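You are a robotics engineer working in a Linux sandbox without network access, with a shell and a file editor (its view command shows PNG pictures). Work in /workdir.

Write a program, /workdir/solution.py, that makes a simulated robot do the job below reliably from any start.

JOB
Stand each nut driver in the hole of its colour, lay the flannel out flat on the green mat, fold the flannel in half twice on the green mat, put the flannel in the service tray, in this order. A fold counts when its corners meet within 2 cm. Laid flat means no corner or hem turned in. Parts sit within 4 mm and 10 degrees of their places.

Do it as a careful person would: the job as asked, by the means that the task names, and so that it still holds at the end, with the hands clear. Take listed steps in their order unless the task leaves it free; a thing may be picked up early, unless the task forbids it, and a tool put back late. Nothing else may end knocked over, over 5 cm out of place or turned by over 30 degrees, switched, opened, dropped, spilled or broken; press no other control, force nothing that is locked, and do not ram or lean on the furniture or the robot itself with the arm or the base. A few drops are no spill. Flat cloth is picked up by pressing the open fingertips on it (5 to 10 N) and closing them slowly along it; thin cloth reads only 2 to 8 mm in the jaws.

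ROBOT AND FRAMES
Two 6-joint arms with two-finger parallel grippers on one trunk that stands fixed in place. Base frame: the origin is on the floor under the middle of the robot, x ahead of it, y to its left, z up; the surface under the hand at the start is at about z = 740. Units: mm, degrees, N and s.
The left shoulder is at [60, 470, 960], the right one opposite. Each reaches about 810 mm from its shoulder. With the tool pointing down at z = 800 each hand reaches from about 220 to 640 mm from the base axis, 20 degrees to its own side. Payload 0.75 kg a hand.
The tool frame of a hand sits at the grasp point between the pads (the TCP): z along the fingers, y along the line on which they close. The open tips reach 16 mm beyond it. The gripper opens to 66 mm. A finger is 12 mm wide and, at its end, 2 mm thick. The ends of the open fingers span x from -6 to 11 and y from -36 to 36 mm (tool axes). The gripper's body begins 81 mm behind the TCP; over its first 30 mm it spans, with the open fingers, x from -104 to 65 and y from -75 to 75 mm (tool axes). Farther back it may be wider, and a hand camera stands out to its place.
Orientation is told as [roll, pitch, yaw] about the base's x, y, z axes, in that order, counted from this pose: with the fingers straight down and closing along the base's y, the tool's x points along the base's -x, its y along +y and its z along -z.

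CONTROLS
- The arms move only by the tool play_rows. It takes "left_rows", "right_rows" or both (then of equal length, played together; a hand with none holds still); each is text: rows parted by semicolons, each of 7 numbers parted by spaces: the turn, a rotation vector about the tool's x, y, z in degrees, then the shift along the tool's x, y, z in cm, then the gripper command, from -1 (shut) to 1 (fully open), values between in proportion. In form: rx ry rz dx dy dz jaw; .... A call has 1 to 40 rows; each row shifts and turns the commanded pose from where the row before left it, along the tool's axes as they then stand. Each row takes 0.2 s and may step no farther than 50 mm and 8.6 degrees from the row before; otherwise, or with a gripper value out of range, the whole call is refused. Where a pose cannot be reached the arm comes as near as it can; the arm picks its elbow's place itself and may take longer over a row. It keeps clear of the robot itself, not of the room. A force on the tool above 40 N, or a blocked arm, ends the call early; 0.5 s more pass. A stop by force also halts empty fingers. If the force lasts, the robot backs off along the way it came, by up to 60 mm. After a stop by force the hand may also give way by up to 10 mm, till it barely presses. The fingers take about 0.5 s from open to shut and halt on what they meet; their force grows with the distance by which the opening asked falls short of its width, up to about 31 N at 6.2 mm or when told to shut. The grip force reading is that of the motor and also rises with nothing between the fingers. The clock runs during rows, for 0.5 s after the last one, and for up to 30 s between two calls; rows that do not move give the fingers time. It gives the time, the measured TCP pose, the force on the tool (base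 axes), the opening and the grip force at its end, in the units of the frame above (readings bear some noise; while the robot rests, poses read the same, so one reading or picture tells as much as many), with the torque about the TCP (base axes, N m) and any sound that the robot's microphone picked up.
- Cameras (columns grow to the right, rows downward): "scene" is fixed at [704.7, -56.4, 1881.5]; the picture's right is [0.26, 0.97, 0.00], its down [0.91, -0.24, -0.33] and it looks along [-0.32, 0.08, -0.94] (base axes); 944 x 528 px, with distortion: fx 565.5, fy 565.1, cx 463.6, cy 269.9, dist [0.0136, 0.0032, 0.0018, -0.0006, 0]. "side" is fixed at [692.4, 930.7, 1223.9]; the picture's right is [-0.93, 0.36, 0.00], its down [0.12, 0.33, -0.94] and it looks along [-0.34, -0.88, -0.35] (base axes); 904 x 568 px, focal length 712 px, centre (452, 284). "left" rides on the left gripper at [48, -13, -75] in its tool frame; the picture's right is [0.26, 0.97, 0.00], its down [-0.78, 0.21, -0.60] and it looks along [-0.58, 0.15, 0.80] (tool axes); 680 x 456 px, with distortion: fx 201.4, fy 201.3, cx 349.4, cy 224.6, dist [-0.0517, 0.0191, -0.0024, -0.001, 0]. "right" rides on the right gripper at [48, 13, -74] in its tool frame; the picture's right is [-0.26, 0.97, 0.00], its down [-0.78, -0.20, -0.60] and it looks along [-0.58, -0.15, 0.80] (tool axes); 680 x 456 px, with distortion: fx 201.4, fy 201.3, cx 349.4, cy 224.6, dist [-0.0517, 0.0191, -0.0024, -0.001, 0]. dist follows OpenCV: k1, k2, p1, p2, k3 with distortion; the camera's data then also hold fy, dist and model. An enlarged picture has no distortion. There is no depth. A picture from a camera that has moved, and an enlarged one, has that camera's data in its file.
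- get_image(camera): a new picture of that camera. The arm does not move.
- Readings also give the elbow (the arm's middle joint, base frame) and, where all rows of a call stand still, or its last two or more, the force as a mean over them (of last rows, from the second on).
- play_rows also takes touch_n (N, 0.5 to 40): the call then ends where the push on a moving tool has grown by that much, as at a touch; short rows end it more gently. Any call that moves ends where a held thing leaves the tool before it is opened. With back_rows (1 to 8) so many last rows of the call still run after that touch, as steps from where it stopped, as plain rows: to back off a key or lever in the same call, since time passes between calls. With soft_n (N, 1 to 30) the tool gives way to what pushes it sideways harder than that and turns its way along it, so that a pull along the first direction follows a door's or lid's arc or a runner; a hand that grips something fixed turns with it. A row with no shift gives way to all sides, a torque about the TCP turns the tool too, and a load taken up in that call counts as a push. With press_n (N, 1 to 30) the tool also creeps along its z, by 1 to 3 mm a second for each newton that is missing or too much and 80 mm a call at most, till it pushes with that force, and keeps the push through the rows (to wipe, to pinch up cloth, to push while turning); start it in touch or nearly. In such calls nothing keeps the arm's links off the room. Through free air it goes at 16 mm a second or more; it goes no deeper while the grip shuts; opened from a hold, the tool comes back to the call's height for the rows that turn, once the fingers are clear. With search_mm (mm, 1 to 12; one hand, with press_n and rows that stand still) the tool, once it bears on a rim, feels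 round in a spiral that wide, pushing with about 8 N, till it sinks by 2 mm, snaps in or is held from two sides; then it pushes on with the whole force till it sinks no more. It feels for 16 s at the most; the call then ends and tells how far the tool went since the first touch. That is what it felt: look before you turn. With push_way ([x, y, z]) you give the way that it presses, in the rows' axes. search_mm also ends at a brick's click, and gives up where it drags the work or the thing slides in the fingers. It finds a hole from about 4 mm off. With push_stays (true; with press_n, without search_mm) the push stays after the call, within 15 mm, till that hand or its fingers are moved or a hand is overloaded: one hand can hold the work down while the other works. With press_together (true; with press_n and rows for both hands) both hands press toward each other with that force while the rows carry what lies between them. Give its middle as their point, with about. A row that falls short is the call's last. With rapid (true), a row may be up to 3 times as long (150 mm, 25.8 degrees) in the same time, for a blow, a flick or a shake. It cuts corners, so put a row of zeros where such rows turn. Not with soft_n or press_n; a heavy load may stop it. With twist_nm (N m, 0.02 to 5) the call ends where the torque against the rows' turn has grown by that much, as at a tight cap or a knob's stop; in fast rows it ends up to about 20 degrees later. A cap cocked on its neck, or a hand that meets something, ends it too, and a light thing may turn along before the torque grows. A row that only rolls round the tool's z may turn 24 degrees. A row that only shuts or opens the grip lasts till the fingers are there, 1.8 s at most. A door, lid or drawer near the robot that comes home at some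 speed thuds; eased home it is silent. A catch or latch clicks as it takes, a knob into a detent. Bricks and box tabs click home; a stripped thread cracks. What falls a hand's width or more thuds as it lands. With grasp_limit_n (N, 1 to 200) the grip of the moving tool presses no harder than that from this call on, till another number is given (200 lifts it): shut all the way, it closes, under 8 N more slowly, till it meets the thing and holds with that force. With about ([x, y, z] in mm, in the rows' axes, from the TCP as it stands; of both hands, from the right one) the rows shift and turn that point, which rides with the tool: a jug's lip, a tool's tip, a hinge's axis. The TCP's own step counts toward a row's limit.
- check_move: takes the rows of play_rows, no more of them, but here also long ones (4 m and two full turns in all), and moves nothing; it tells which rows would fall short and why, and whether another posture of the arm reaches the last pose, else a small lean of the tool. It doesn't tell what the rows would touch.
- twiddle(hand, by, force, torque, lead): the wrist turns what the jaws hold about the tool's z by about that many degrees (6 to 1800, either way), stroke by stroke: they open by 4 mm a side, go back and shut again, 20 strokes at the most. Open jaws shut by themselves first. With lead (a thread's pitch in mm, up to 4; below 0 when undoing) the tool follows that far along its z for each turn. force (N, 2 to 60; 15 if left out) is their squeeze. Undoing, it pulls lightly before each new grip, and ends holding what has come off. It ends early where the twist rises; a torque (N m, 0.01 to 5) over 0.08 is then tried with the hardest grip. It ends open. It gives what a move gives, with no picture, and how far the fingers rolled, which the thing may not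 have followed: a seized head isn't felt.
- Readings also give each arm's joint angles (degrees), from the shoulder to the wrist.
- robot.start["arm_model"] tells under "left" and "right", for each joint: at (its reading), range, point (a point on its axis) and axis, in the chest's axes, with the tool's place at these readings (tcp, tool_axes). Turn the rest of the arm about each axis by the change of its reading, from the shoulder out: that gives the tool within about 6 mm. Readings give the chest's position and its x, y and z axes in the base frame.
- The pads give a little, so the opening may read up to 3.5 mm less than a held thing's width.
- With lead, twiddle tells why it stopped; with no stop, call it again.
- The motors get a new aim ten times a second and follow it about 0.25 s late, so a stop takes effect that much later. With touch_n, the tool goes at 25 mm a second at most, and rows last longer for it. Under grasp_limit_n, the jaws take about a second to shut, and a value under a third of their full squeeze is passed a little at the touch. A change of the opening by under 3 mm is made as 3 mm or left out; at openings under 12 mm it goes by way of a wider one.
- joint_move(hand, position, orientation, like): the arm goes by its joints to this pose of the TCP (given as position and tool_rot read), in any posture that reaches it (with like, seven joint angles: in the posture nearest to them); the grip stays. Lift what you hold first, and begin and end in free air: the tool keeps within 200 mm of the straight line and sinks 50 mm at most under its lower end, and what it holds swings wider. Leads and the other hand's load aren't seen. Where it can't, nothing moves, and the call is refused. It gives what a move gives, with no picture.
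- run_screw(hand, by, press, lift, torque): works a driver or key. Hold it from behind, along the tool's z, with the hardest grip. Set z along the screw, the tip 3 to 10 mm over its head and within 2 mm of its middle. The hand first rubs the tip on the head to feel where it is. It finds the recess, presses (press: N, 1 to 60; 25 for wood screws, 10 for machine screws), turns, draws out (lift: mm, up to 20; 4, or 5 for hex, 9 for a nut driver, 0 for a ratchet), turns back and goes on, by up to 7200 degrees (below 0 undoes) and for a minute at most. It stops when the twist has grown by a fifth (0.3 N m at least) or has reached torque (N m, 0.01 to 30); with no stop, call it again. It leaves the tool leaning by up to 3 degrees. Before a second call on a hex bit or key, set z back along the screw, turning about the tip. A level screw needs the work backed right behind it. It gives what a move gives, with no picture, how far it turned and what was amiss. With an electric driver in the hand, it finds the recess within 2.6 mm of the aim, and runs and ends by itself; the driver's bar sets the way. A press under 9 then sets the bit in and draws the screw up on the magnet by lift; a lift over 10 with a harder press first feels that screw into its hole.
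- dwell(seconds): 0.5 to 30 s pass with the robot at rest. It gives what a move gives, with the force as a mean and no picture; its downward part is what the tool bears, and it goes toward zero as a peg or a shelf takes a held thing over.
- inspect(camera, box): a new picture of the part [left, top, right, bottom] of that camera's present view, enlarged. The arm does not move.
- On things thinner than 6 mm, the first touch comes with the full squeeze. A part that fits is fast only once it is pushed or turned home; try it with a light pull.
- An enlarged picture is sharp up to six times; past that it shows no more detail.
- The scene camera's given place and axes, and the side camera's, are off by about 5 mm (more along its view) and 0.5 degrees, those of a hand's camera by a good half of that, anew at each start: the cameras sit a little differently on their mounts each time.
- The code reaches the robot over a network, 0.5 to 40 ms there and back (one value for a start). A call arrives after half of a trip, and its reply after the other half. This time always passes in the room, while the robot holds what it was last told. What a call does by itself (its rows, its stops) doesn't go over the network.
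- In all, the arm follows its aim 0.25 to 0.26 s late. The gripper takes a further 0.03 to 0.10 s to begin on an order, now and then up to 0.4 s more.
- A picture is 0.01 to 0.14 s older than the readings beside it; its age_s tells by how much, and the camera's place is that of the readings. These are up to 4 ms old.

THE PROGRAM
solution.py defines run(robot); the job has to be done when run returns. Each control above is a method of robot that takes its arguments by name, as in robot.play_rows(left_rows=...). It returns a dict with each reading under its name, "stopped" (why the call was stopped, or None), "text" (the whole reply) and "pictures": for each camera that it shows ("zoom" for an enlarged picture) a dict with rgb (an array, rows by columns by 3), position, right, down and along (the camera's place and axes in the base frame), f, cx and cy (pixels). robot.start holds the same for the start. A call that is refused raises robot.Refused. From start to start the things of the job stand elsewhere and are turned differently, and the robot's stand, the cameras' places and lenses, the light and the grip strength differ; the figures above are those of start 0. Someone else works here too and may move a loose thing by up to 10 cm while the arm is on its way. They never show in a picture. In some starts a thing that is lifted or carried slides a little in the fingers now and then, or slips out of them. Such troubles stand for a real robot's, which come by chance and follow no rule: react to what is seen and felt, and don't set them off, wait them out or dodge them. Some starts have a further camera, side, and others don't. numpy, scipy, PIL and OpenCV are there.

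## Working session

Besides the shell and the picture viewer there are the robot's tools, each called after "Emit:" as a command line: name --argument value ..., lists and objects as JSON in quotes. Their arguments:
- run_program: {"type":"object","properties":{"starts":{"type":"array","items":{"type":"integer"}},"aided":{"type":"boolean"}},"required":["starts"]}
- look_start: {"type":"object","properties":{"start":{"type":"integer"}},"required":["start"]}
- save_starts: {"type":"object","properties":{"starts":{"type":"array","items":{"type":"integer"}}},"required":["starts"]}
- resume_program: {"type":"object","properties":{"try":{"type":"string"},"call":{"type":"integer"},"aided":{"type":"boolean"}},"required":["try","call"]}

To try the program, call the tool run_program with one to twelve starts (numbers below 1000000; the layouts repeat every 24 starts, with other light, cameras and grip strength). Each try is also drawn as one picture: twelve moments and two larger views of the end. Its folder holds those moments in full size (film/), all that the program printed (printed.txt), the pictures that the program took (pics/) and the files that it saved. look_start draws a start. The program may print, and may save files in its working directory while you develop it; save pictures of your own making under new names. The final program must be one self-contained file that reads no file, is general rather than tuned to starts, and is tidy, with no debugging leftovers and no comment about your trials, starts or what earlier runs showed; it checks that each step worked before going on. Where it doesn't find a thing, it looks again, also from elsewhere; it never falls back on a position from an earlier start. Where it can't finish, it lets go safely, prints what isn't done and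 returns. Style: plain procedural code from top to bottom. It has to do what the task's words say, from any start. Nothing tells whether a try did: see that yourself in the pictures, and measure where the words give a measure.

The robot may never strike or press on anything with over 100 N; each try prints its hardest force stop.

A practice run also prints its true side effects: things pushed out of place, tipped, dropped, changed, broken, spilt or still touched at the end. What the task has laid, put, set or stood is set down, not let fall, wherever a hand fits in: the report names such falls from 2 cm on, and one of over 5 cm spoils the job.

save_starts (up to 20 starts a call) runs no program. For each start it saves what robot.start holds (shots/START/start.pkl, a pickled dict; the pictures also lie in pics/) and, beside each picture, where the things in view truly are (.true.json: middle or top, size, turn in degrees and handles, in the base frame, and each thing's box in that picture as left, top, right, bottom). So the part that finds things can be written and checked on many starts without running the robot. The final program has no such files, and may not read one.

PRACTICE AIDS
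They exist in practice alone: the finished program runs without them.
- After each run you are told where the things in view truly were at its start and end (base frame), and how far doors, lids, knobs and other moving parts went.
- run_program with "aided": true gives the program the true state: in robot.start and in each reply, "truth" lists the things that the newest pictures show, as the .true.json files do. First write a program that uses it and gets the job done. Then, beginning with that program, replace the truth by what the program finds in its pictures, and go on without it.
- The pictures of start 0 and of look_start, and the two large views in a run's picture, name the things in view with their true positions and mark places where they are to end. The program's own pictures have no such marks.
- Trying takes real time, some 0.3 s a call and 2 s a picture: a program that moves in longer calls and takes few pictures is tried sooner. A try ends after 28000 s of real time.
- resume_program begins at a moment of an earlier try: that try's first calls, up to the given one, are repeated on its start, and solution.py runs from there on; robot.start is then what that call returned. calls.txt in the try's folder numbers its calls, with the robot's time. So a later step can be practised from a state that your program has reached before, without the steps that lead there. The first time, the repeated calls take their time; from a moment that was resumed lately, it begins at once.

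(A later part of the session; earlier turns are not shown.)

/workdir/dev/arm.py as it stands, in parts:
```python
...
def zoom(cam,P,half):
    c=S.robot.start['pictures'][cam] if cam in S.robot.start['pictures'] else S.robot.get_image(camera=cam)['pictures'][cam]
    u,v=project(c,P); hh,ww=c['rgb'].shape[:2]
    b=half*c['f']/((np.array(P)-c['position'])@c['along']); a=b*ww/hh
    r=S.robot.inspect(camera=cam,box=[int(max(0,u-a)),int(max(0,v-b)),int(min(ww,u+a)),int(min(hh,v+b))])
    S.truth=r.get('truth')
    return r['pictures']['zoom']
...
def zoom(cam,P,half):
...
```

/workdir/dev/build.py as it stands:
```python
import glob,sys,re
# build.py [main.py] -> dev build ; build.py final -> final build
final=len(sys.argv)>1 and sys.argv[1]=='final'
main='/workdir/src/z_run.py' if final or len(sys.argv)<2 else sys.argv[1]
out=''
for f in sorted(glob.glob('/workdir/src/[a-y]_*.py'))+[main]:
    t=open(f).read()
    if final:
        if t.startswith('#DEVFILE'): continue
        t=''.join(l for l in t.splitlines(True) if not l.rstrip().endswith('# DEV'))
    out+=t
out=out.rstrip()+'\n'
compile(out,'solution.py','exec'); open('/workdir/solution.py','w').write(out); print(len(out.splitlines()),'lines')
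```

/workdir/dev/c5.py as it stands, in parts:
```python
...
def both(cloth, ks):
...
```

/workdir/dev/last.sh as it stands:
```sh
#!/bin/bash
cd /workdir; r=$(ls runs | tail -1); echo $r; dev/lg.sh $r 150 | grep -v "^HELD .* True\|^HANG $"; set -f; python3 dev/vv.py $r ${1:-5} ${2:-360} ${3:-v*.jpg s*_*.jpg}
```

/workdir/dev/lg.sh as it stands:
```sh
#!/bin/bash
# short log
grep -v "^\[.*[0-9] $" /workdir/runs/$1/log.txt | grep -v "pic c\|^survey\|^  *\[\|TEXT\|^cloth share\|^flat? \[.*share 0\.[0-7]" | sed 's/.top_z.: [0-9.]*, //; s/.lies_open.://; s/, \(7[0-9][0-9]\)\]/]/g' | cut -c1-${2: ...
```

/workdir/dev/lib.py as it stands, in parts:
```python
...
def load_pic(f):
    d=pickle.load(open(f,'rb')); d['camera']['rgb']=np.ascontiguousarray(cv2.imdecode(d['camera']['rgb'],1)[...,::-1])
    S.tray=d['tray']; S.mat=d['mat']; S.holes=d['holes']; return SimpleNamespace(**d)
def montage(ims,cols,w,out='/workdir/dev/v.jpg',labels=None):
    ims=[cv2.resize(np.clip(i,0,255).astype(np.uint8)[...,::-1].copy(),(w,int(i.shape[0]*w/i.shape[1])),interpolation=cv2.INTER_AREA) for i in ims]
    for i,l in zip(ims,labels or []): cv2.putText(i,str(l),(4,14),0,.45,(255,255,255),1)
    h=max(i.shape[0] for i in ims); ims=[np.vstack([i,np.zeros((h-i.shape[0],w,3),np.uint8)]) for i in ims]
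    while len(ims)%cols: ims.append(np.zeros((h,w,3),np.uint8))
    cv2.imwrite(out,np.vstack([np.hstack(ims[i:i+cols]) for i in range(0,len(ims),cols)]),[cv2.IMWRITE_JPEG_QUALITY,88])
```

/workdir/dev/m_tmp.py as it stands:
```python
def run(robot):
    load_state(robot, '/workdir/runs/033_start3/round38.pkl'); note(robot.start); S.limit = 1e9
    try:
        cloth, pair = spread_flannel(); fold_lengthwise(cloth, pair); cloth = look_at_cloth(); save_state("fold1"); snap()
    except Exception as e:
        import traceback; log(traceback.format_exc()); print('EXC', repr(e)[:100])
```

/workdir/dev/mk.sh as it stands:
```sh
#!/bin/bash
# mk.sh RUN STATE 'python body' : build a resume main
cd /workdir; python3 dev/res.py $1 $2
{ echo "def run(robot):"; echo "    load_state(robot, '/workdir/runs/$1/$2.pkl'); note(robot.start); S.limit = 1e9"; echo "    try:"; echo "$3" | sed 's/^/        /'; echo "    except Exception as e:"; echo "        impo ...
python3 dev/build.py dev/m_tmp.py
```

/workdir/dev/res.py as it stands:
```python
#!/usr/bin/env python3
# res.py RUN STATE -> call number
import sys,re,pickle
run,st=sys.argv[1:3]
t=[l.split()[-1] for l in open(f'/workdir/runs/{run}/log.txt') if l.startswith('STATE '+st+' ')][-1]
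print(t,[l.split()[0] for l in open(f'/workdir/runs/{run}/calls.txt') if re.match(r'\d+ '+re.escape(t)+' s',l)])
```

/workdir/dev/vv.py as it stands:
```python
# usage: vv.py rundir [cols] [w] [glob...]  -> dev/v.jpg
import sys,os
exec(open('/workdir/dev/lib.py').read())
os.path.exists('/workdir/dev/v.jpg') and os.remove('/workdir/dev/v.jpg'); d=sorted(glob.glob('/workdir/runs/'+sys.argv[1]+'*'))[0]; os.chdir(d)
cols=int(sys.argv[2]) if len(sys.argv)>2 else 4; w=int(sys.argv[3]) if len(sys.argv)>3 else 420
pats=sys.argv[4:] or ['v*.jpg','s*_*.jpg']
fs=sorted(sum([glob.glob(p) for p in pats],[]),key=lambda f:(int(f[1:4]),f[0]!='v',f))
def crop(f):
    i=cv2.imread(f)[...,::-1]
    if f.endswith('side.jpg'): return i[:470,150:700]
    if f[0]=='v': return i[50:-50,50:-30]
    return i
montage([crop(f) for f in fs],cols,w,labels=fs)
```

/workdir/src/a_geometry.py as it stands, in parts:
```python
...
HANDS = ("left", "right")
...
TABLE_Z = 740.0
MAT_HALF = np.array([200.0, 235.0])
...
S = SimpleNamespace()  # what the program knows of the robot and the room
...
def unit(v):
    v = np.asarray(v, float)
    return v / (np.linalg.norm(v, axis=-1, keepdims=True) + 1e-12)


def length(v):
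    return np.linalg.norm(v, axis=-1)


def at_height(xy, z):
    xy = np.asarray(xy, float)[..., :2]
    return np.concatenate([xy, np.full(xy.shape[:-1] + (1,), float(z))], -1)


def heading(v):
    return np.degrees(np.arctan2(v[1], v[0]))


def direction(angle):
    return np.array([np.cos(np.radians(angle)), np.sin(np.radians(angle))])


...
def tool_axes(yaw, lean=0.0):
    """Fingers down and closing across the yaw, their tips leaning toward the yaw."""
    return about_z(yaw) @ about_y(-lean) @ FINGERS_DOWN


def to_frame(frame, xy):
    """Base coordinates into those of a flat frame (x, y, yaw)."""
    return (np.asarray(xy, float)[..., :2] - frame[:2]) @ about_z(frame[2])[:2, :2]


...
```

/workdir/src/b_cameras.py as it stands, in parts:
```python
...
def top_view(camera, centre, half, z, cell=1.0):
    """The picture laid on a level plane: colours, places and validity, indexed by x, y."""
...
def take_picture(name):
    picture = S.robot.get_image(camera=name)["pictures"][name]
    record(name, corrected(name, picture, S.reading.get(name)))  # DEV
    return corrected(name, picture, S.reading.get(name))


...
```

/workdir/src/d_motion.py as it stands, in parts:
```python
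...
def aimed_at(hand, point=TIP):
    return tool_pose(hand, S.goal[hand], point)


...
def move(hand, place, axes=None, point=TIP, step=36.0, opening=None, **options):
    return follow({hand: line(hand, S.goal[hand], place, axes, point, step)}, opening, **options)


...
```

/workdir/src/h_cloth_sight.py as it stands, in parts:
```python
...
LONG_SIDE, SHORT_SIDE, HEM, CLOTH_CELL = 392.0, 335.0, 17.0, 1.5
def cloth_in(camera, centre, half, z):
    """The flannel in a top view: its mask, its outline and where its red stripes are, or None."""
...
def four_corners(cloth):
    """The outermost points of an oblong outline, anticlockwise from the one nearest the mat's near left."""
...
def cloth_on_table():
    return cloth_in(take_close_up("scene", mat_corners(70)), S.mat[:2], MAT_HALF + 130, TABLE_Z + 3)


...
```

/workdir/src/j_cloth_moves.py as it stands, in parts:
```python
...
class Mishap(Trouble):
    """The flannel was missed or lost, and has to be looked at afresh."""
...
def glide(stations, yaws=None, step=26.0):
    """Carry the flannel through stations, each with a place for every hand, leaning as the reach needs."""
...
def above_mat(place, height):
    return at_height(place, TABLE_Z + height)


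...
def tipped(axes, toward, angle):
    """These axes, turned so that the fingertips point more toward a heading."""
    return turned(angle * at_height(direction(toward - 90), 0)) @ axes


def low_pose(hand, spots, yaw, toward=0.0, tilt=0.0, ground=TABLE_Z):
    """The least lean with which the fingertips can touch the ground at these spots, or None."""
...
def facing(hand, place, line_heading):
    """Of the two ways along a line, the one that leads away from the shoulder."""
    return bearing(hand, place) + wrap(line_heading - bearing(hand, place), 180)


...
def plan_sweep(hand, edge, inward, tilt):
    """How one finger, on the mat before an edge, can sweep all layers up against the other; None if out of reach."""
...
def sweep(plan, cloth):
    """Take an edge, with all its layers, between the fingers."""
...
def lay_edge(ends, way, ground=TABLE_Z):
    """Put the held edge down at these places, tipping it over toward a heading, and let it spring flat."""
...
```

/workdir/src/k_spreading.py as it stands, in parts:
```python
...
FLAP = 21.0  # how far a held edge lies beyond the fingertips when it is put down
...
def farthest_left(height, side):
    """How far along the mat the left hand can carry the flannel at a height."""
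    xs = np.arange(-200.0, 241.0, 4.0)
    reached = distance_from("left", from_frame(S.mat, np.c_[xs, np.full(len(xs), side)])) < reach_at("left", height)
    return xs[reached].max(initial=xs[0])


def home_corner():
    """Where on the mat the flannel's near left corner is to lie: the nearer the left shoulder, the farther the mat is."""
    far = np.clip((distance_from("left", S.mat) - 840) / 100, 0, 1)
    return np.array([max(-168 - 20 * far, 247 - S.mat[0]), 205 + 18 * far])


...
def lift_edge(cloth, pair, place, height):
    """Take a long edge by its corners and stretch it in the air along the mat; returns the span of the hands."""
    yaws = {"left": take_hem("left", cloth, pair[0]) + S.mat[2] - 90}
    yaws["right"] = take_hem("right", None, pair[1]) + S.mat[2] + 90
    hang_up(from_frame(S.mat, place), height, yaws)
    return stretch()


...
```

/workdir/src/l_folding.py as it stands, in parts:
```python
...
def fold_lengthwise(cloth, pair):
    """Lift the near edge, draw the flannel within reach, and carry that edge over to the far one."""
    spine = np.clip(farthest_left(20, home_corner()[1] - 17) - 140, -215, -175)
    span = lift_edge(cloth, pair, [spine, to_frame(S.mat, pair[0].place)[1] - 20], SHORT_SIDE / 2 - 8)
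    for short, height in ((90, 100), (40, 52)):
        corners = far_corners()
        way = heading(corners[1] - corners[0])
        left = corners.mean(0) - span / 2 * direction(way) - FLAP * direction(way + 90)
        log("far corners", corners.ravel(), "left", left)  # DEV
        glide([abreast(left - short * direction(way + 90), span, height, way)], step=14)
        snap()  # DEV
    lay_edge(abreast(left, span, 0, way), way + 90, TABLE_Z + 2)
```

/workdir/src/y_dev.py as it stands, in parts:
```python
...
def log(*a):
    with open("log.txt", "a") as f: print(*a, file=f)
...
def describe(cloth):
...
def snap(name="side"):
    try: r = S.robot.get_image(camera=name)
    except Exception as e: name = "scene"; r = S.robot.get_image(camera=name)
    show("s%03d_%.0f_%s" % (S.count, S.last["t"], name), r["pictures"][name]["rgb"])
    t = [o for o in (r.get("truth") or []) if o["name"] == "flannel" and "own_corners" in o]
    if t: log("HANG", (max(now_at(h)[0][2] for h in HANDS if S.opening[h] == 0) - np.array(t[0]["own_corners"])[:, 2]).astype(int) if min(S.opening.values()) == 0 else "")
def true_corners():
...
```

View /workdir/dev/v.jpg

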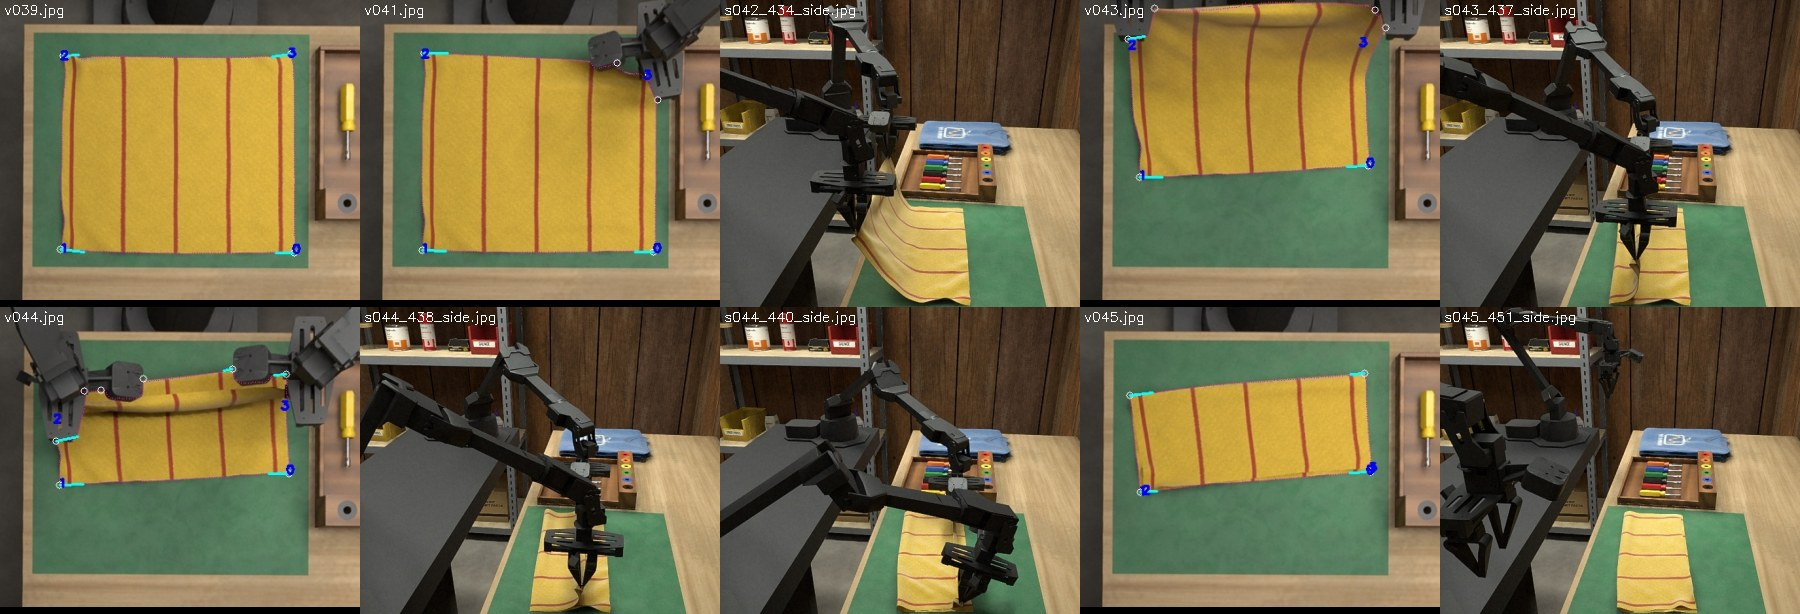

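```bash
cd /workdir; python3 - <<'EOF'
p='src/l_folding.py'; s=open(p).read()
s=s.replace('''    spine = np.clip(farthest_left(20, home_corner()[1] - 17) - 140, -215, -175)
    span = lift_edge(cloth, pair, [spine, to_frame(S.mat, pair[0].place)[1] - 20], SHORT_SIDE / 2 - 8)
''','''    back = np.clip(farthest_left(20, home_corner()[1] - 17) - 190, -245, -220)
    span = lift_edge(cloth, pair, [back, to_frame(S.mat, pair[0].place)[1] - 20], SHORT_SIDE / 2 - 8)
''')
s+='''

def fold_crosswise(strip, inset=50.0, top=150.0):
    """With one hand, carry both layers of the strip's right end over to its left end."""
    near_left, near_right, far_right, far_left = four_corners(strip)
    start, way = far_right + inset * unit(near_right - far_right), heading(far_left + near_left - far_right - near_right)
    end = far_left + inset * unit(near_left - far_left) - FLAP * direction(way)
    plans = [(plan_sweep(hand, start, way, 10.0), low_pose(hand, [end], facing(hand, end, way + 90), ground=TABLE_Z + 12)) for hand in HANDS]
    plans = [plan for plan in plans if all(plan)]
    plan = min(plans, key=lambda both: max(both[0].lean, both[1].lean))[0]
    hand = plan.hand
    if not sweep(plan, strip):
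        raise Mishap("missed")
    snap(); take_picture(hand)  # DEV
    yaws = {hand: plan.yaw}
    glide([{hand: above_mat(start + 110 * direction(way), 100)}, {hand: above_mat(start + 200 * direction(way), top)}], yaws, step=14)
    snap(); describe(cloth_on_table())  # DEV
    glide([{hand: above_mat(end - 90 * direction(way), 95)}], yaws, step=14)
    snap(); describe(cloth_on_table())  # DEV
    glide([{hand: above_mat(end - 40 * direction(way), 55)}], yaws, step=14)
    snap()  # DEV
    lay_edge({hand: end}, way, TABLE_Z + 6)
'''
open(p,'w').write(s)
EOF
dev/mk.sh 035_start3 fold1 'fold_crosswise(look_at_cloth()); cloth = look_at_cloth(); save_state("fold2"); snap()'
```

```text
451.4 ['273', '274']
2085 lines
```

Emit:
resume_program --try "runs/035_start3" --call 273 --aided true

```text
start 3: the program ran to its end; ended at 451 s after 1 calls; force stops 0; side effects: none; picture: runs/036_start3/film.png
truly, at the start (base frame, mm): service tray middle [463.0, 332.0, 769.0], turned -90.0 degrees; red nut driver middle [444.0, 263.0, 756.0], turned -90.0 degrees; orange nut driver middle [443.0, 447.0, 756.0], turned -90.0 degrees; yellow nut driver middle [443.0, 217.0, 756.0], turned -90.0 degrees; green nut driver middle [443.0, 355.0, 756.0], turned -90.0 degrees; blue nut driver middle [444.0, 401.0, 756.0], turned -90.0 degrees; black nut driver middle [443.0, 309.0, 756.0], turned -90.0 degrees; flannel middle [478.0, -79.0, 763.0], its own corners [[552.0, -91.0, 741.0], [474.0, -187.0, 743.0], [370.0, -134.0, 741.0], [547.0, 18.0, 741.0]], 20% lying open; green mat top [490.0, -78.0, 740.0], turned -90.0 degrees; service tray top [442.0, 332.0, 746.0], turned -90.0 degrees
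truly, at the end (base frame, mm): service tray middle [463.0, 332.0, 769.0], turned -90.0 degrees; red nut driver middle [444.0, 263.0, 756.0], turned -90.0 degrees; orange nut driver middle [443.0, 447.0, 756.0], turned -90.0 degrees; yellow nut driver middle [443.0, 217.0, 756.0], turned -90.0 degrees; green nut driver middle [443.0, 355.0, 756.0], turned -90.0 degrees; blue nut driver middle [444.0, 401.0, 756.0], turned -90.0 degrees; black nut driver middle [443.0, 309.0, 756.0], turned -90.0 degrees; flannel middle [450.0, -77.0, 742.0], its own corners [[514.0, 122.0, 741.0], [551.0, -266.0, 741.0], [549.0, -260.0, 746.0], [510.0, 126.0, 741.0]], 51% lying open; green mat top [490.0, -78.0, 740.0], turned -90.0 degrees; service tray top [442.0, 332.0, 746.0], turned -90.0 degrees; folded blue work t-shirt middle [514.0, 671.0, 769.0], turned -89.0 degrees; folded blue work t-shirt middle [531.0, 676.0, 749.0], turned -91.0 degrees
EXC ValueError('min() iterable argument is empty')
```

```bash
/workdir/dev/last.sh
```

```text
036_start3
TRUTH [[514, 122], [551, -266], [549, -260], [510, 126]] { 0.51}
Traceback (most recent call last):
  File "solution.py", line 2083, in run
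    fold_crosswise(look_at_cloth()); cloth = look_at_cloth(); save_state("fold2"); snap()
    ~~~~~~~~~~~~~~^^^^^^^^^^^^^^^^^
  File "solution.py", line 2014, in fold_crosswise
    plan = min(plans, key=lambda both: max(both[0].lean, both[1].lean))[0]
           ~~~^^^^^^^^^^^^^^^^^^^^^^^^^^^^^^^^^^^^^^^^^^^^^^^^^^^^^^^^^
ValueError: min() iterable argument is empty
```

View /workdir/dev/v.jpg

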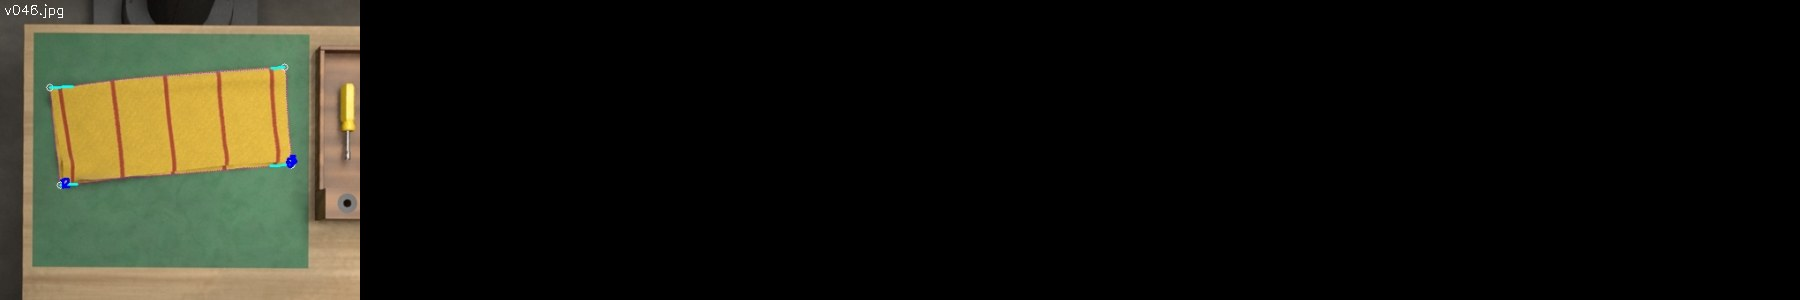

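```bash
cd /workdir; python3 - <<'EOF'
p='src/l_folding.py'; s=open(p).read()
s=s[:s.index('def fold_crosswise')]
s+='''def left_end():
    """The two corners, near and far, of the strip's left end."""
    cloth = cloth_on_table()
    describe(cloth)  # DEV
    tips = [corner.place for corner in cloth.corners if corner.place[1] > cloth.outline[:, 1].max() - 70] if cloth else []
    pairs = [(a, b) for a in tips for b in tips if a[0] < b[0] and abs(length(a - b) - SHORT_SIDE / 2) < 20]
    if not pairs:
        raise Mishap("the left end of the flannel is not to be seen")
    return np.array(max(pairs, key=lambda pair: pair[0][1] + pair[1][1]))


def fold_crosswise(strip, inset=50.0, top=160.0):
    """With the right hand, draw the strip within reach and carry both layers of its right end over to its left end."""
    near_left, near_right, far_right, far_left = four_corners(strip)
    start, way = far_right + inset * unit(near_right - far_right), heading(far_left + near_left - far_right - near_right)
    plan = plan_sweep("right", start, way, 10.0)
    if not plan or not sweep(plan, strip):
        raise Mishap("the right hand could not take the end of the strip")
    snap(); take_picture("right")  # DEV
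    drag = max(0.0, far_left[1] - 10)
    shift = drag * unit(start - strip.middle)
    glide([{"right": above_mat(start + shift + 140 * direction(way), top)}], {"right": plan.yaw}, step=14)
    for short, height in ((150, 150), (90, 100), (40, 55)):
        snap()  # DEV
        near, far = left_end()
        way = heading(far - near) + 90
        end = far + inset * unit(near - far) - FLAP * direction(way)
        log("left end", near, far, "end", end)  # DEV
        glide([{"right": above_mat(end - short * direction(way), height)}], {"right": facing("right", end, way + 90)}, step=14)
    snap()  # DEV
    lay_edge({"right": end}, way, TABLE_Z + 6)
'''
open(p,'w').write(s)
EOF
dev/mk.sh 035_start3 fold1 'fold_crosswise(look_at_cloth()); cloth = look_at_cloth(); save_state("fold2"); snap()'
```

```text
451.4 ['273', '274']
2096 lines
```

Emit:
resume_program --try "runs/035_start3" --call 273 --aided true

```text
start 3: the program ran to its end; ended at 480 s after 27 calls; force stops 0; side effects: none; picture: runs/037_start3/film.png
truly, at the start (base frame, mm): service tray middle [463.0, 332.0, 769.0], turned -90.0 degrees; red nut driver middle [444.0, 263.0, 756.0], turned -90.0 degrees; orange nut driver middle [443.0, 447.0, 756.0], turned -90.0 degrees; yellow nut driver middle [443.0, 217.0, 756.0], turned -90.0 degrees; green nut driver middle [443.0, 355.0, 756.0], turned -90.0 degrees; blue nut driver middle [444.0, 401.0, 756.0], turned -90.0 degrees; black nut driver middle [443.0, 309.0, 756.0], turned -90.0 degrees; flannel middle [478.0, -79.0, 763.0], its own corners [[552.0, -91.0, 741.0], [474.0, -187.0, 743.0], [370.0, -134.0, 741.0], [547.0, 18.0, 741.0]], 20% lying open; green mat top [490.0, -78.0, 740.0], turned -90.0 degrees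; service tray top [442.0, 332.0, 746.0], turned -90.0 degrees
truly, at the end (base frame, mm): service tray middle [463.0, 332.0, 769.0], turned -90.0 degrees; red nut driver middle [444.0, 263.0, 756.0], turned -90.0 degrees; orange nut driver middle [443.0, 447.0, 756.0], turned -90.0 degrees; yellow nut driver middle [443.0, 217.0, 756.0], turned -90.0 degrees; green nut driver middle [443.0, 355.0, 756.0], turned -90.0 degrees; blue nut driver middle [444.0, 401.0, 756.0], turned -90.0 degrees; black nut driver middle [443.0, 309.0, 756.0], turned -90.0 degrees; flannel middle [466.0, -66.0, 745.0], its own corners [[520.0, 68.0, 741.0], [554.0, -95.0, 746.0], [557.0, -79.0, 761.0], [516.0, 71.0, 741.0]], 29% lying open; green mat top [490.0, -78.0, 740.0], turned -90.0 degrees; service tray top [442.0, 332.0, 746.0], turned -90.0 degrees; folded blue work t-shirt middle [514.0, 671.0, 769.0], turned -89.0 degrees; folded blue work t-shirt middle [531.0, 676.0, 749.0], turned -91.0 degrees
```

```bash
/workdir/dev/last.sh
```

```text
037_start3
TRUTH [[514, 122], [551, -266], [549, -260], [510, 126]] { 0.51}
grip right [ 500.7 -258.2] yaw 5 lean 0 at [ 505.8 -238.3  743. ] w 3.2 g 3.2
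HANG [ 19  -1 -11  19]
HANG [151  -1 -12 150]
TRUTH [[520, 68], [560, -263, 894], [569, -237, 906], [516, 71]] { 0.41}
left end [358.4  41.7] [524.   68.3] end [478.   39.6]
HANG [146  -2 -12 146]
TRUTH [[520, 68], [534, -134, 890], [550, -97, 900], [516, 71]] { 0.29}
left end [357.8  40.6] [524.2  68.4] end [478.3  39.5]
HANG [ 95  -4 -15  95]
TRUTH [[520, 68], [522, -76, 841], [541, -44, 852], [516, 71]] { 0.28}
left end [383.  -91.4] [544.4 -34.4] end [504.2 -70.9]
HANG [ 55   2 -11  55]
lay edge right [504.2 -70.9] 12 [ 3.1 -2.5 -9.2]
HANG [ 18 -22 -27  18]
TRUTH [[520, 68], [554, -95], [557, -79], [516, 71]] { 0.29}
STATE fold2 t 480.2
```

View /workdir/dev/v.jpg

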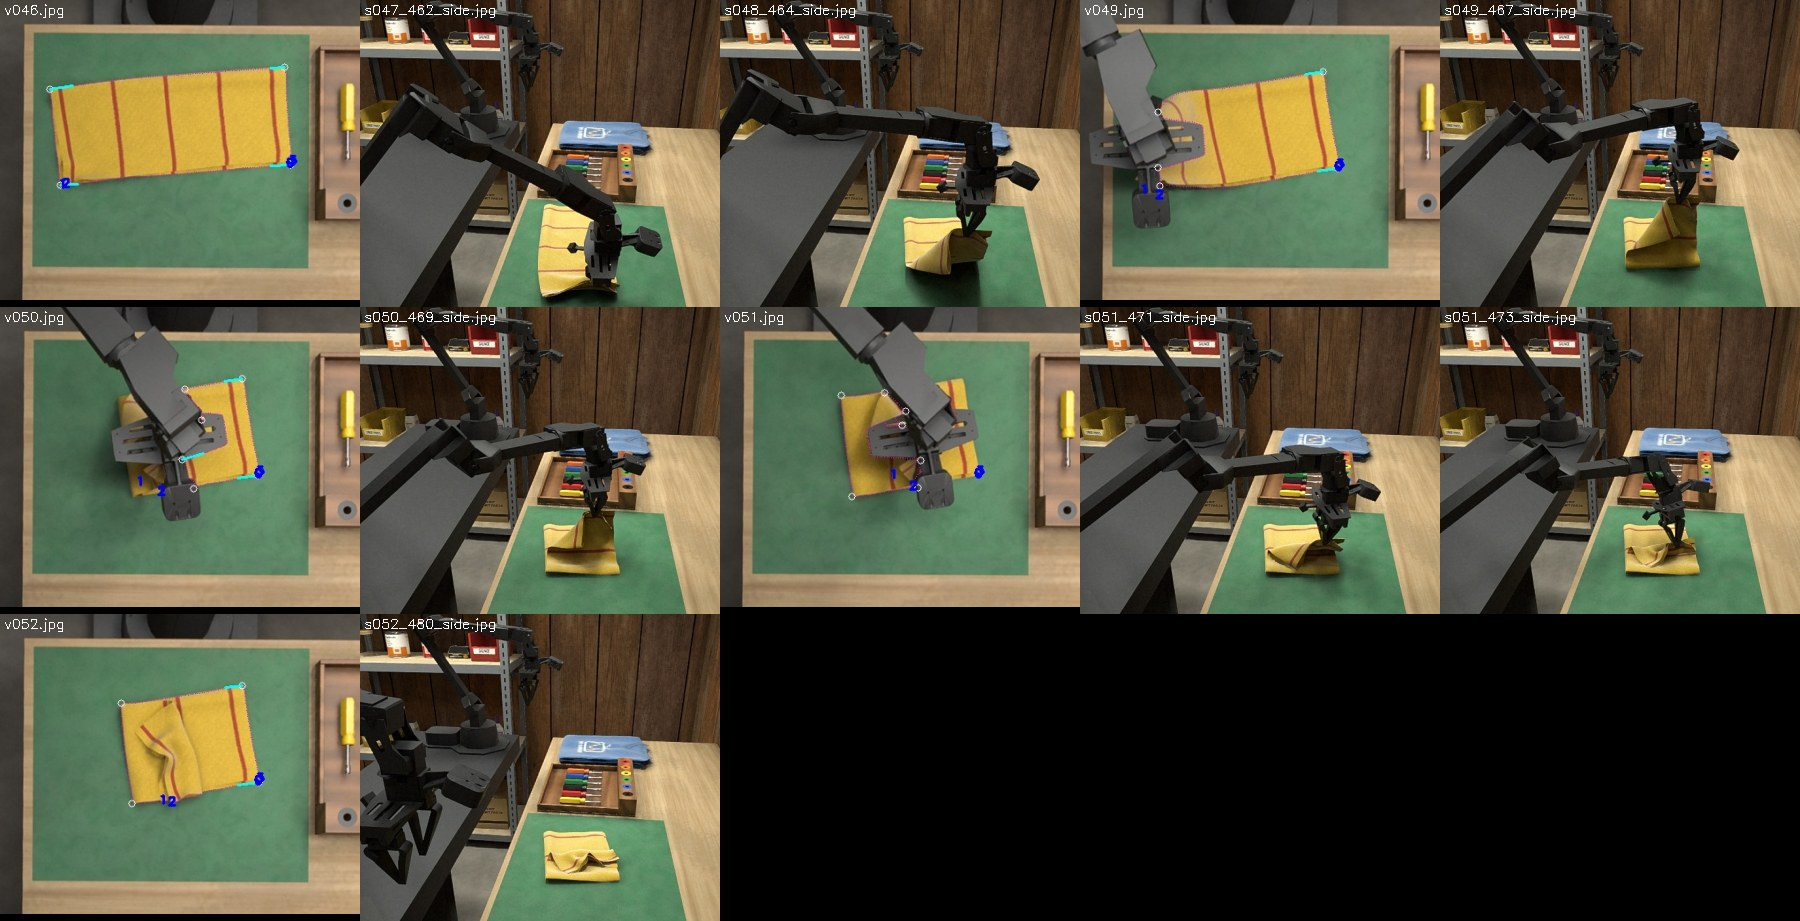

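```bash
cd /workdir; python3 - <<'EOF'
p='src/l_folding.py'; s=open(p).read()
s=s[:s.index('def fold_crosswise')]
s+='''def fold_crosswise(strip, inset=68.0, arc=((50, 60, 10), (120, 125, 30), (190, 160, 45)), down=((110, 130, 35), (55, 85, 20), (20, 45, 10))):
    """With the right hand, draw the strip within reach and carry both layers of its right end over to its left end."""
    near_left, near_right, far_right, far_left = four_corners(strip)
    start, way = far_right + inset * unit(near_right - far_right), heading(far_left + near_left - far_right - near_right)
    plan = plan_sweep("right", start, way, 10.0)
    if not plan or not sweep(plan, strip):
        raise Mishap("the right hand could not take the end of the strip")
    snap()  # DEV
    shift = max(0.0, far_left[1] - 10) * unit(start - strip.middle)
    move("right", aimed_at("right")[0] + at_height(shift, 0), step=14)
    near, far = left_end()
    way = heading(far - near) + 90
    end = far + inset * unit(near - far) - FLAP * direction(way)
    start = end - (LONG_SIDE - 2 * FLAP) * direction(way)
    axes = lambda tilt: tipped(tool_axes(facing("right", end, way + 90)), way + 180, tilt)
    for along, height, tilt in arc:
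        move("right", above_mat(start + along * direction(way), height), axes(tilt), step=14)
        snap()  # DEV
    for short, height, tilt in down:
        move("right", above_mat(end - short * direction(way), height), axes(tilt), step=14)
        snap()  # DEV
    lay_edge({"right": end}, way, TABLE_Z + 6)
'''
open(p,'w').write(s)
p='src/y_dev.py'; s=open(p).read()
s=s.replace('''    if t: log("HANG"''','''    if t and 0: log("HANG"''')
open(p,'w').write(s)
EOF
cat dev/vv.py; dev/mk.sh 035_start3 fold1 'fold_crosswise(look_at_cloth()); cloth = look_at_cloth(); save_state("fold2"); snap()'
```

```text
# usage: vv.py rundir [cols] [w] [glob...]  -> dev/v.jpg
import sys,os
exec(open('/workdir/dev/lib.py').read())
os.path.exists('/workdir/dev/v.jpg') and os.remove('/workdir/dev/v.jpg'); d=sorted(glob.glob('/workdir/runs/'+sys.argv[1]+'*'))[0]; os.chdir(d)
cols=int(sys.argv[2]) if len(sys.argv)>2 else 4; w=int(sys.argv[3]) if len(sys.argv)>3 else 420
pats=sys.argv[4:] or ['v*.jpg','s*_*.jpg']
fs=sorted(sum([glob.glob(p) for p in pats],[]),key=lambda f:(int(f[1:4]),f[0]!='v',f))
def crop(f):
    i=cv2.imread(f)[...,::-1]
    if f.endswith('side.jpg'): return i[:470,150:700]
    if f[0]=='v': return i[50:-50,50:-30]
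    return i
montage([crop(f) for f in fs],cols,w,labels=fs)
451.4 ['273', '274']
2098 lines
```

Emit:
resume_program --try "runs/035_start3" --call 273 --aided true

```text
start 3: the program ran to its end; ended at 486 s after 29 calls; force stops 0; side effects: none; picture: runs/038_start3/film.png
truly, at the start (base frame, mm): service tray middle [463.0, 332.0, 769.0], turned -90.0 degrees; red nut driver middle [444.0, 263.0, 756.0], turned -90.0 degrees; orange nut driver middle [443.0, 447.0, 756.0], turned -90.0 degrees; yellow nut driver middle [443.0, 217.0, 756.0], turned -90.0 degrees; green nut driver middle [443.0, 355.0, 756.0], turned -90.0 degrees; blue nut driver middle [444.0, 401.0, 756.0], turned -90.0 degrees; black nut driver middle [443.0, 309.0, 756.0], turned -90.0 degrees; flannel middle [478.0, -79.0, 763.0], its own corners [[552.0, -91.0, 741.0], [474.0, -187.0, 743.0], [370.0, -134.0, 741.0], [547.0, 18.0, 741.0]], 20% lying open; green mat top [490.0, -78.0, 740.0], turned -90.0 degrees; service tray top [442.0, 332.0, 746.0], turned -90.0 degrees
truly, at the end (base frame, mm): service tray middle [463.0, 332.0, 769.0], turned -90.0 degrees; red nut driver middle [444.0, 263.0, 756.0], turned -90.0 degrees; orange nut driver middle [443.0, 447.0, 756.0], turned -90.0 degrees; yellow nut driver middle [443.0, 217.0, 756.0], turned -90.0 degrees; green nut driver middle [443.0, 355.0, 756.0], turned -90.0 degrees; blue nut driver middle [444.0, 401.0, 756.0], turned -90.0 degrees; black nut driver middle [443.0, 309.0, 756.0], turned -90.0 degrees; flannel middle [456.0, -55.0, 745.0], its own corners [[522.0, 47.0, 741.0], [521.0, 42.0, 757.0], [520.0, 52.0, 752.0], [519.0, 49.0, 742.0]], 26% lying open; green mat top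 [490.0, -78.0, 740.0], turned -90.0 degrees; service tray top [442.0, 332.0, 746.0], turned -90.0 degrees; folded blue work t-shirt middle [514.0, 671.0, 769.0], turned -89.0 degrees; folded blue work t-shirt middle [531.0, 676.0, 749.0], turned -91.0 degrees
```

```bash
/workdir/dev/last.sh 6 300
```

```text
038_start3
TRUTH [[514, 122], [551, -266], [549, -260], [510, 126]] { 0.51}
grip right [ 482.8 -260.2] yaw 5 lean 0 at [ 488.2 -238.6  743.8] w 2.4 g 32.9
TRUTH [[525, 35], [558, -360], [566, -353], [522, 37]] { 0.5}
lay edge right [463.2   8. ] 44 [ 7.2 -1.8 -6.8]
TRUTH [[522, 47], [521, 42], [520, 52], [519, 49]] { 0.26}
STATE fold2 t 486.0
```

View /workdir/dev/v.jpg

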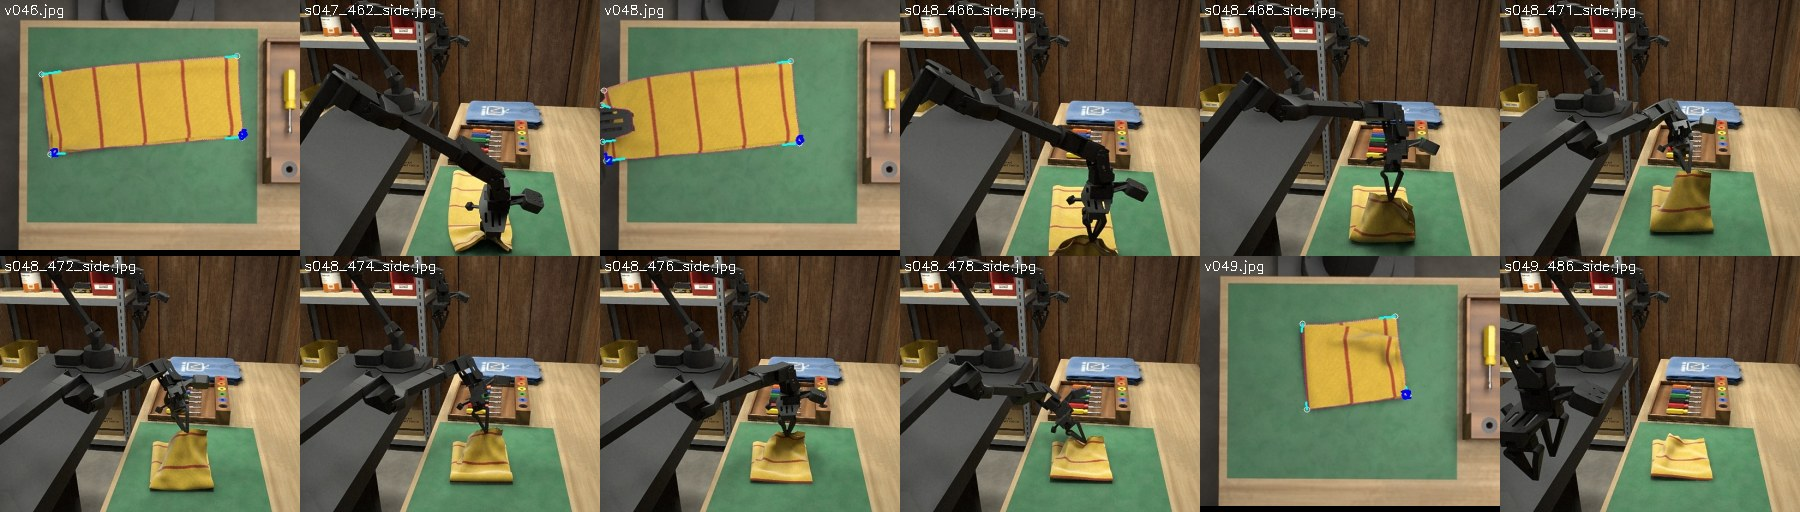

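```bash
cd /workdir; cat > dev/zoom.py <<'EOF'
# zoom.py RUN : last scenez as a fine top view + crops of side snaps
exec(open('/workdir/dev/lib.py').read())
run=sys.argv[1]; d=load_pic(sorted(glob.glob(f'/workdir/runs/{run}/c*_scenez.pkl'))[-1])
c=cloth_in(d.camera,S.mat[:2],MAT_HALF+130,TABLE_Z+3)
ims=[top_view(d.camera,c.middle,150,TABLE_Z+5,0.7)[0]]
x0,y0,x1,y1=eval(sys.argv[2]) if len(sys.argv)>2 else (380,250,620,490)
for f in sorted(glob.glob(f'/workdir/runs/{run}/s*_side.jpg'),key=lambda f:int(f.split('_')[-2]))[-7:]: ims.append(cv2.imread(f)[y0:y1,x0:x1,::-1])
montage(ims,4,430)
EOF
python3 dev/zoom.py 038_start3
```

```text
(no output)
```

View /workdir/dev/v.jpg

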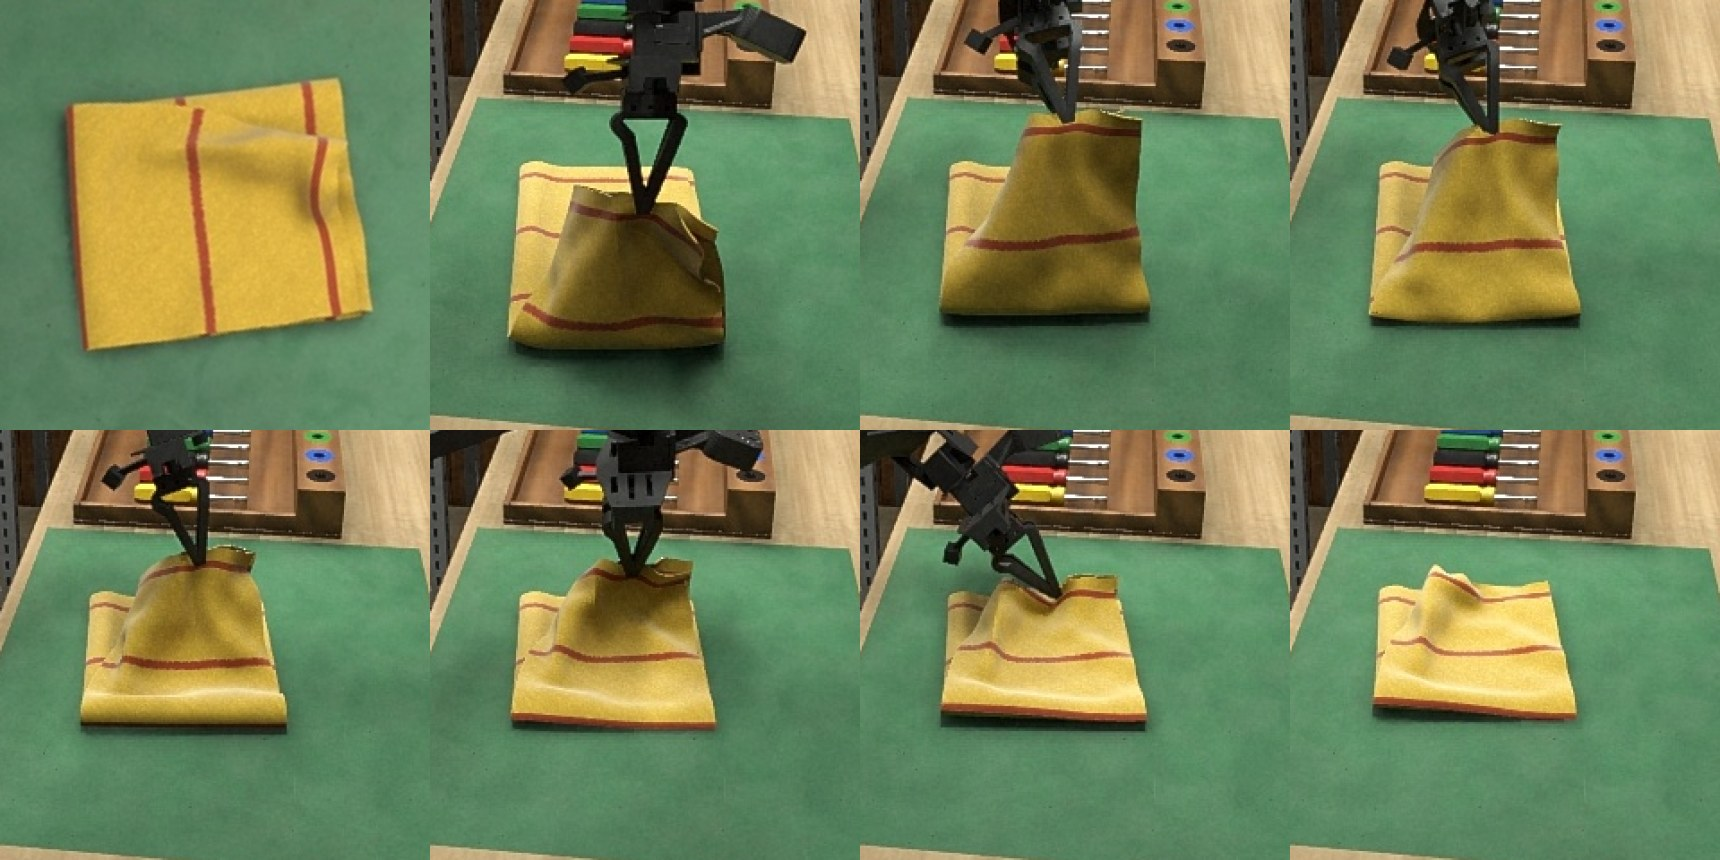

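```bash
cd /workdir; dev/mk.sh 035_start3 fold1 'fold_crosswise(look_at_cloth(), 82, ((35,50,10),(85,75,35),(135,60,50),(190,36,45)), ((90,30,30),(20,26,10))); cloth = look_at_cloth(); save_state("fold2"); snap()'
```

```text
451.4 ['273', '274']
2098 lines
```

Emit:
resume_program --try "runs/035_start3" --call 273 --aided true

```text
start 3: the program ran to its end; ended at 483 s after 29 calls; force stops 0; side effects: none; picture: runs/039_start3/film.png
truly, at the start (base frame, mm): service tray middle [463.0, 332.0, 769.0], turned -90.0 degrees; red nut driver middle [444.0, 263.0, 756.0], turned -90.0 degrees; orange nut driver middle [443.0, 447.0, 756.0], turned -90.0 degrees; yellow nut driver middle [443.0, 217.0, 756.0], turned -90.0 degrees; green nut driver middle [443.0, 355.0, 756.0], turned -90.0 degrees; blue nut driver middle [444.0, 401.0, 756.0], turned -90.0 degrees; black nut driver middle [443.0, 309.0, 756.0], turned -90.0 degrees; flannel middle [478.0, -79.0, 763.0], its own corners [[552.0, -91.0, 741.0], [474.0, -187.0, 743.0], [370.0, -134.0, 741.0], [547.0, 18.0, 741.0]], 20% lying open; green mat top [490.0, -78.0, 740.0], turned -90.0 degrees; service tray top [442.0, 332.0, 746.0], turned -90.0 degrees
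truly, at the end (base frame, mm): service tray middle [463.0, 332.0, 769.0], turned -90.0 degrees; red nut driver middle [444.0, 263.0, 756.0], turned -90.0 degrees; orange nut driver middle [443.0, 447.0, 756.0], turned -90.0 degrees; yellow nut driver middle [443.0, 217.0, 756.0], turned -90.0 degrees; green nut driver middle [443.0, 355.0, 756.0], turned -90.0 degrees; blue nut driver middle [444.0, 401.0, 756.0], turned -90.0 degrees; black nut driver middle [443.0, 309.0, 756.0], turned -90.0 degrees; flannel middle [438.0, -39.0, 744.0], its own corners [[503.0, 75.0, 741.0], [505.0, 42.0, 754.0], [509.0, 50.0, 753.0], [500.0, 78.0, 741.0]], 28% lying open; green mat top [490.0, -78.0, 740.0], turned -90.0 degrees; service tray top [442.0, 332.0, 746.0], turned -90.0 degrees; folded blue work t-shirt middle [514.0, 671.0, 769.0], turned -89.0 degrees; folded blue work t-shirt middle [531.0, 676.0, 749.0], turned -91.0 degrees
```

```bash
cd /workdir; r=$(ls runs | tail -1); dev/lg.sh $r; python3 dev/zoom.py $r "(380,290,640,550)"
```

```text
TRUTH [[514, 122], [551, -266], [549, -260], [510, 126]] { 0.51}
grip right [ 468.9 -261.8] yaw 5 lean 0 at [ 475.5 -240.9  743.5] w 2.7 g 9.9
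HELD sweep True 2.7
TRUTH [[513, 33], [544, -358], [555, -354], [510, 37]] { 0.5}
lay edge right [438.4   5. ] 36 [ 6.1 -2.1 -7.6]
TRUTH [[503, 75], [505, 42], [509, 50], [500, 78]] { 0.28}
STATE fold2 t 483.1
```

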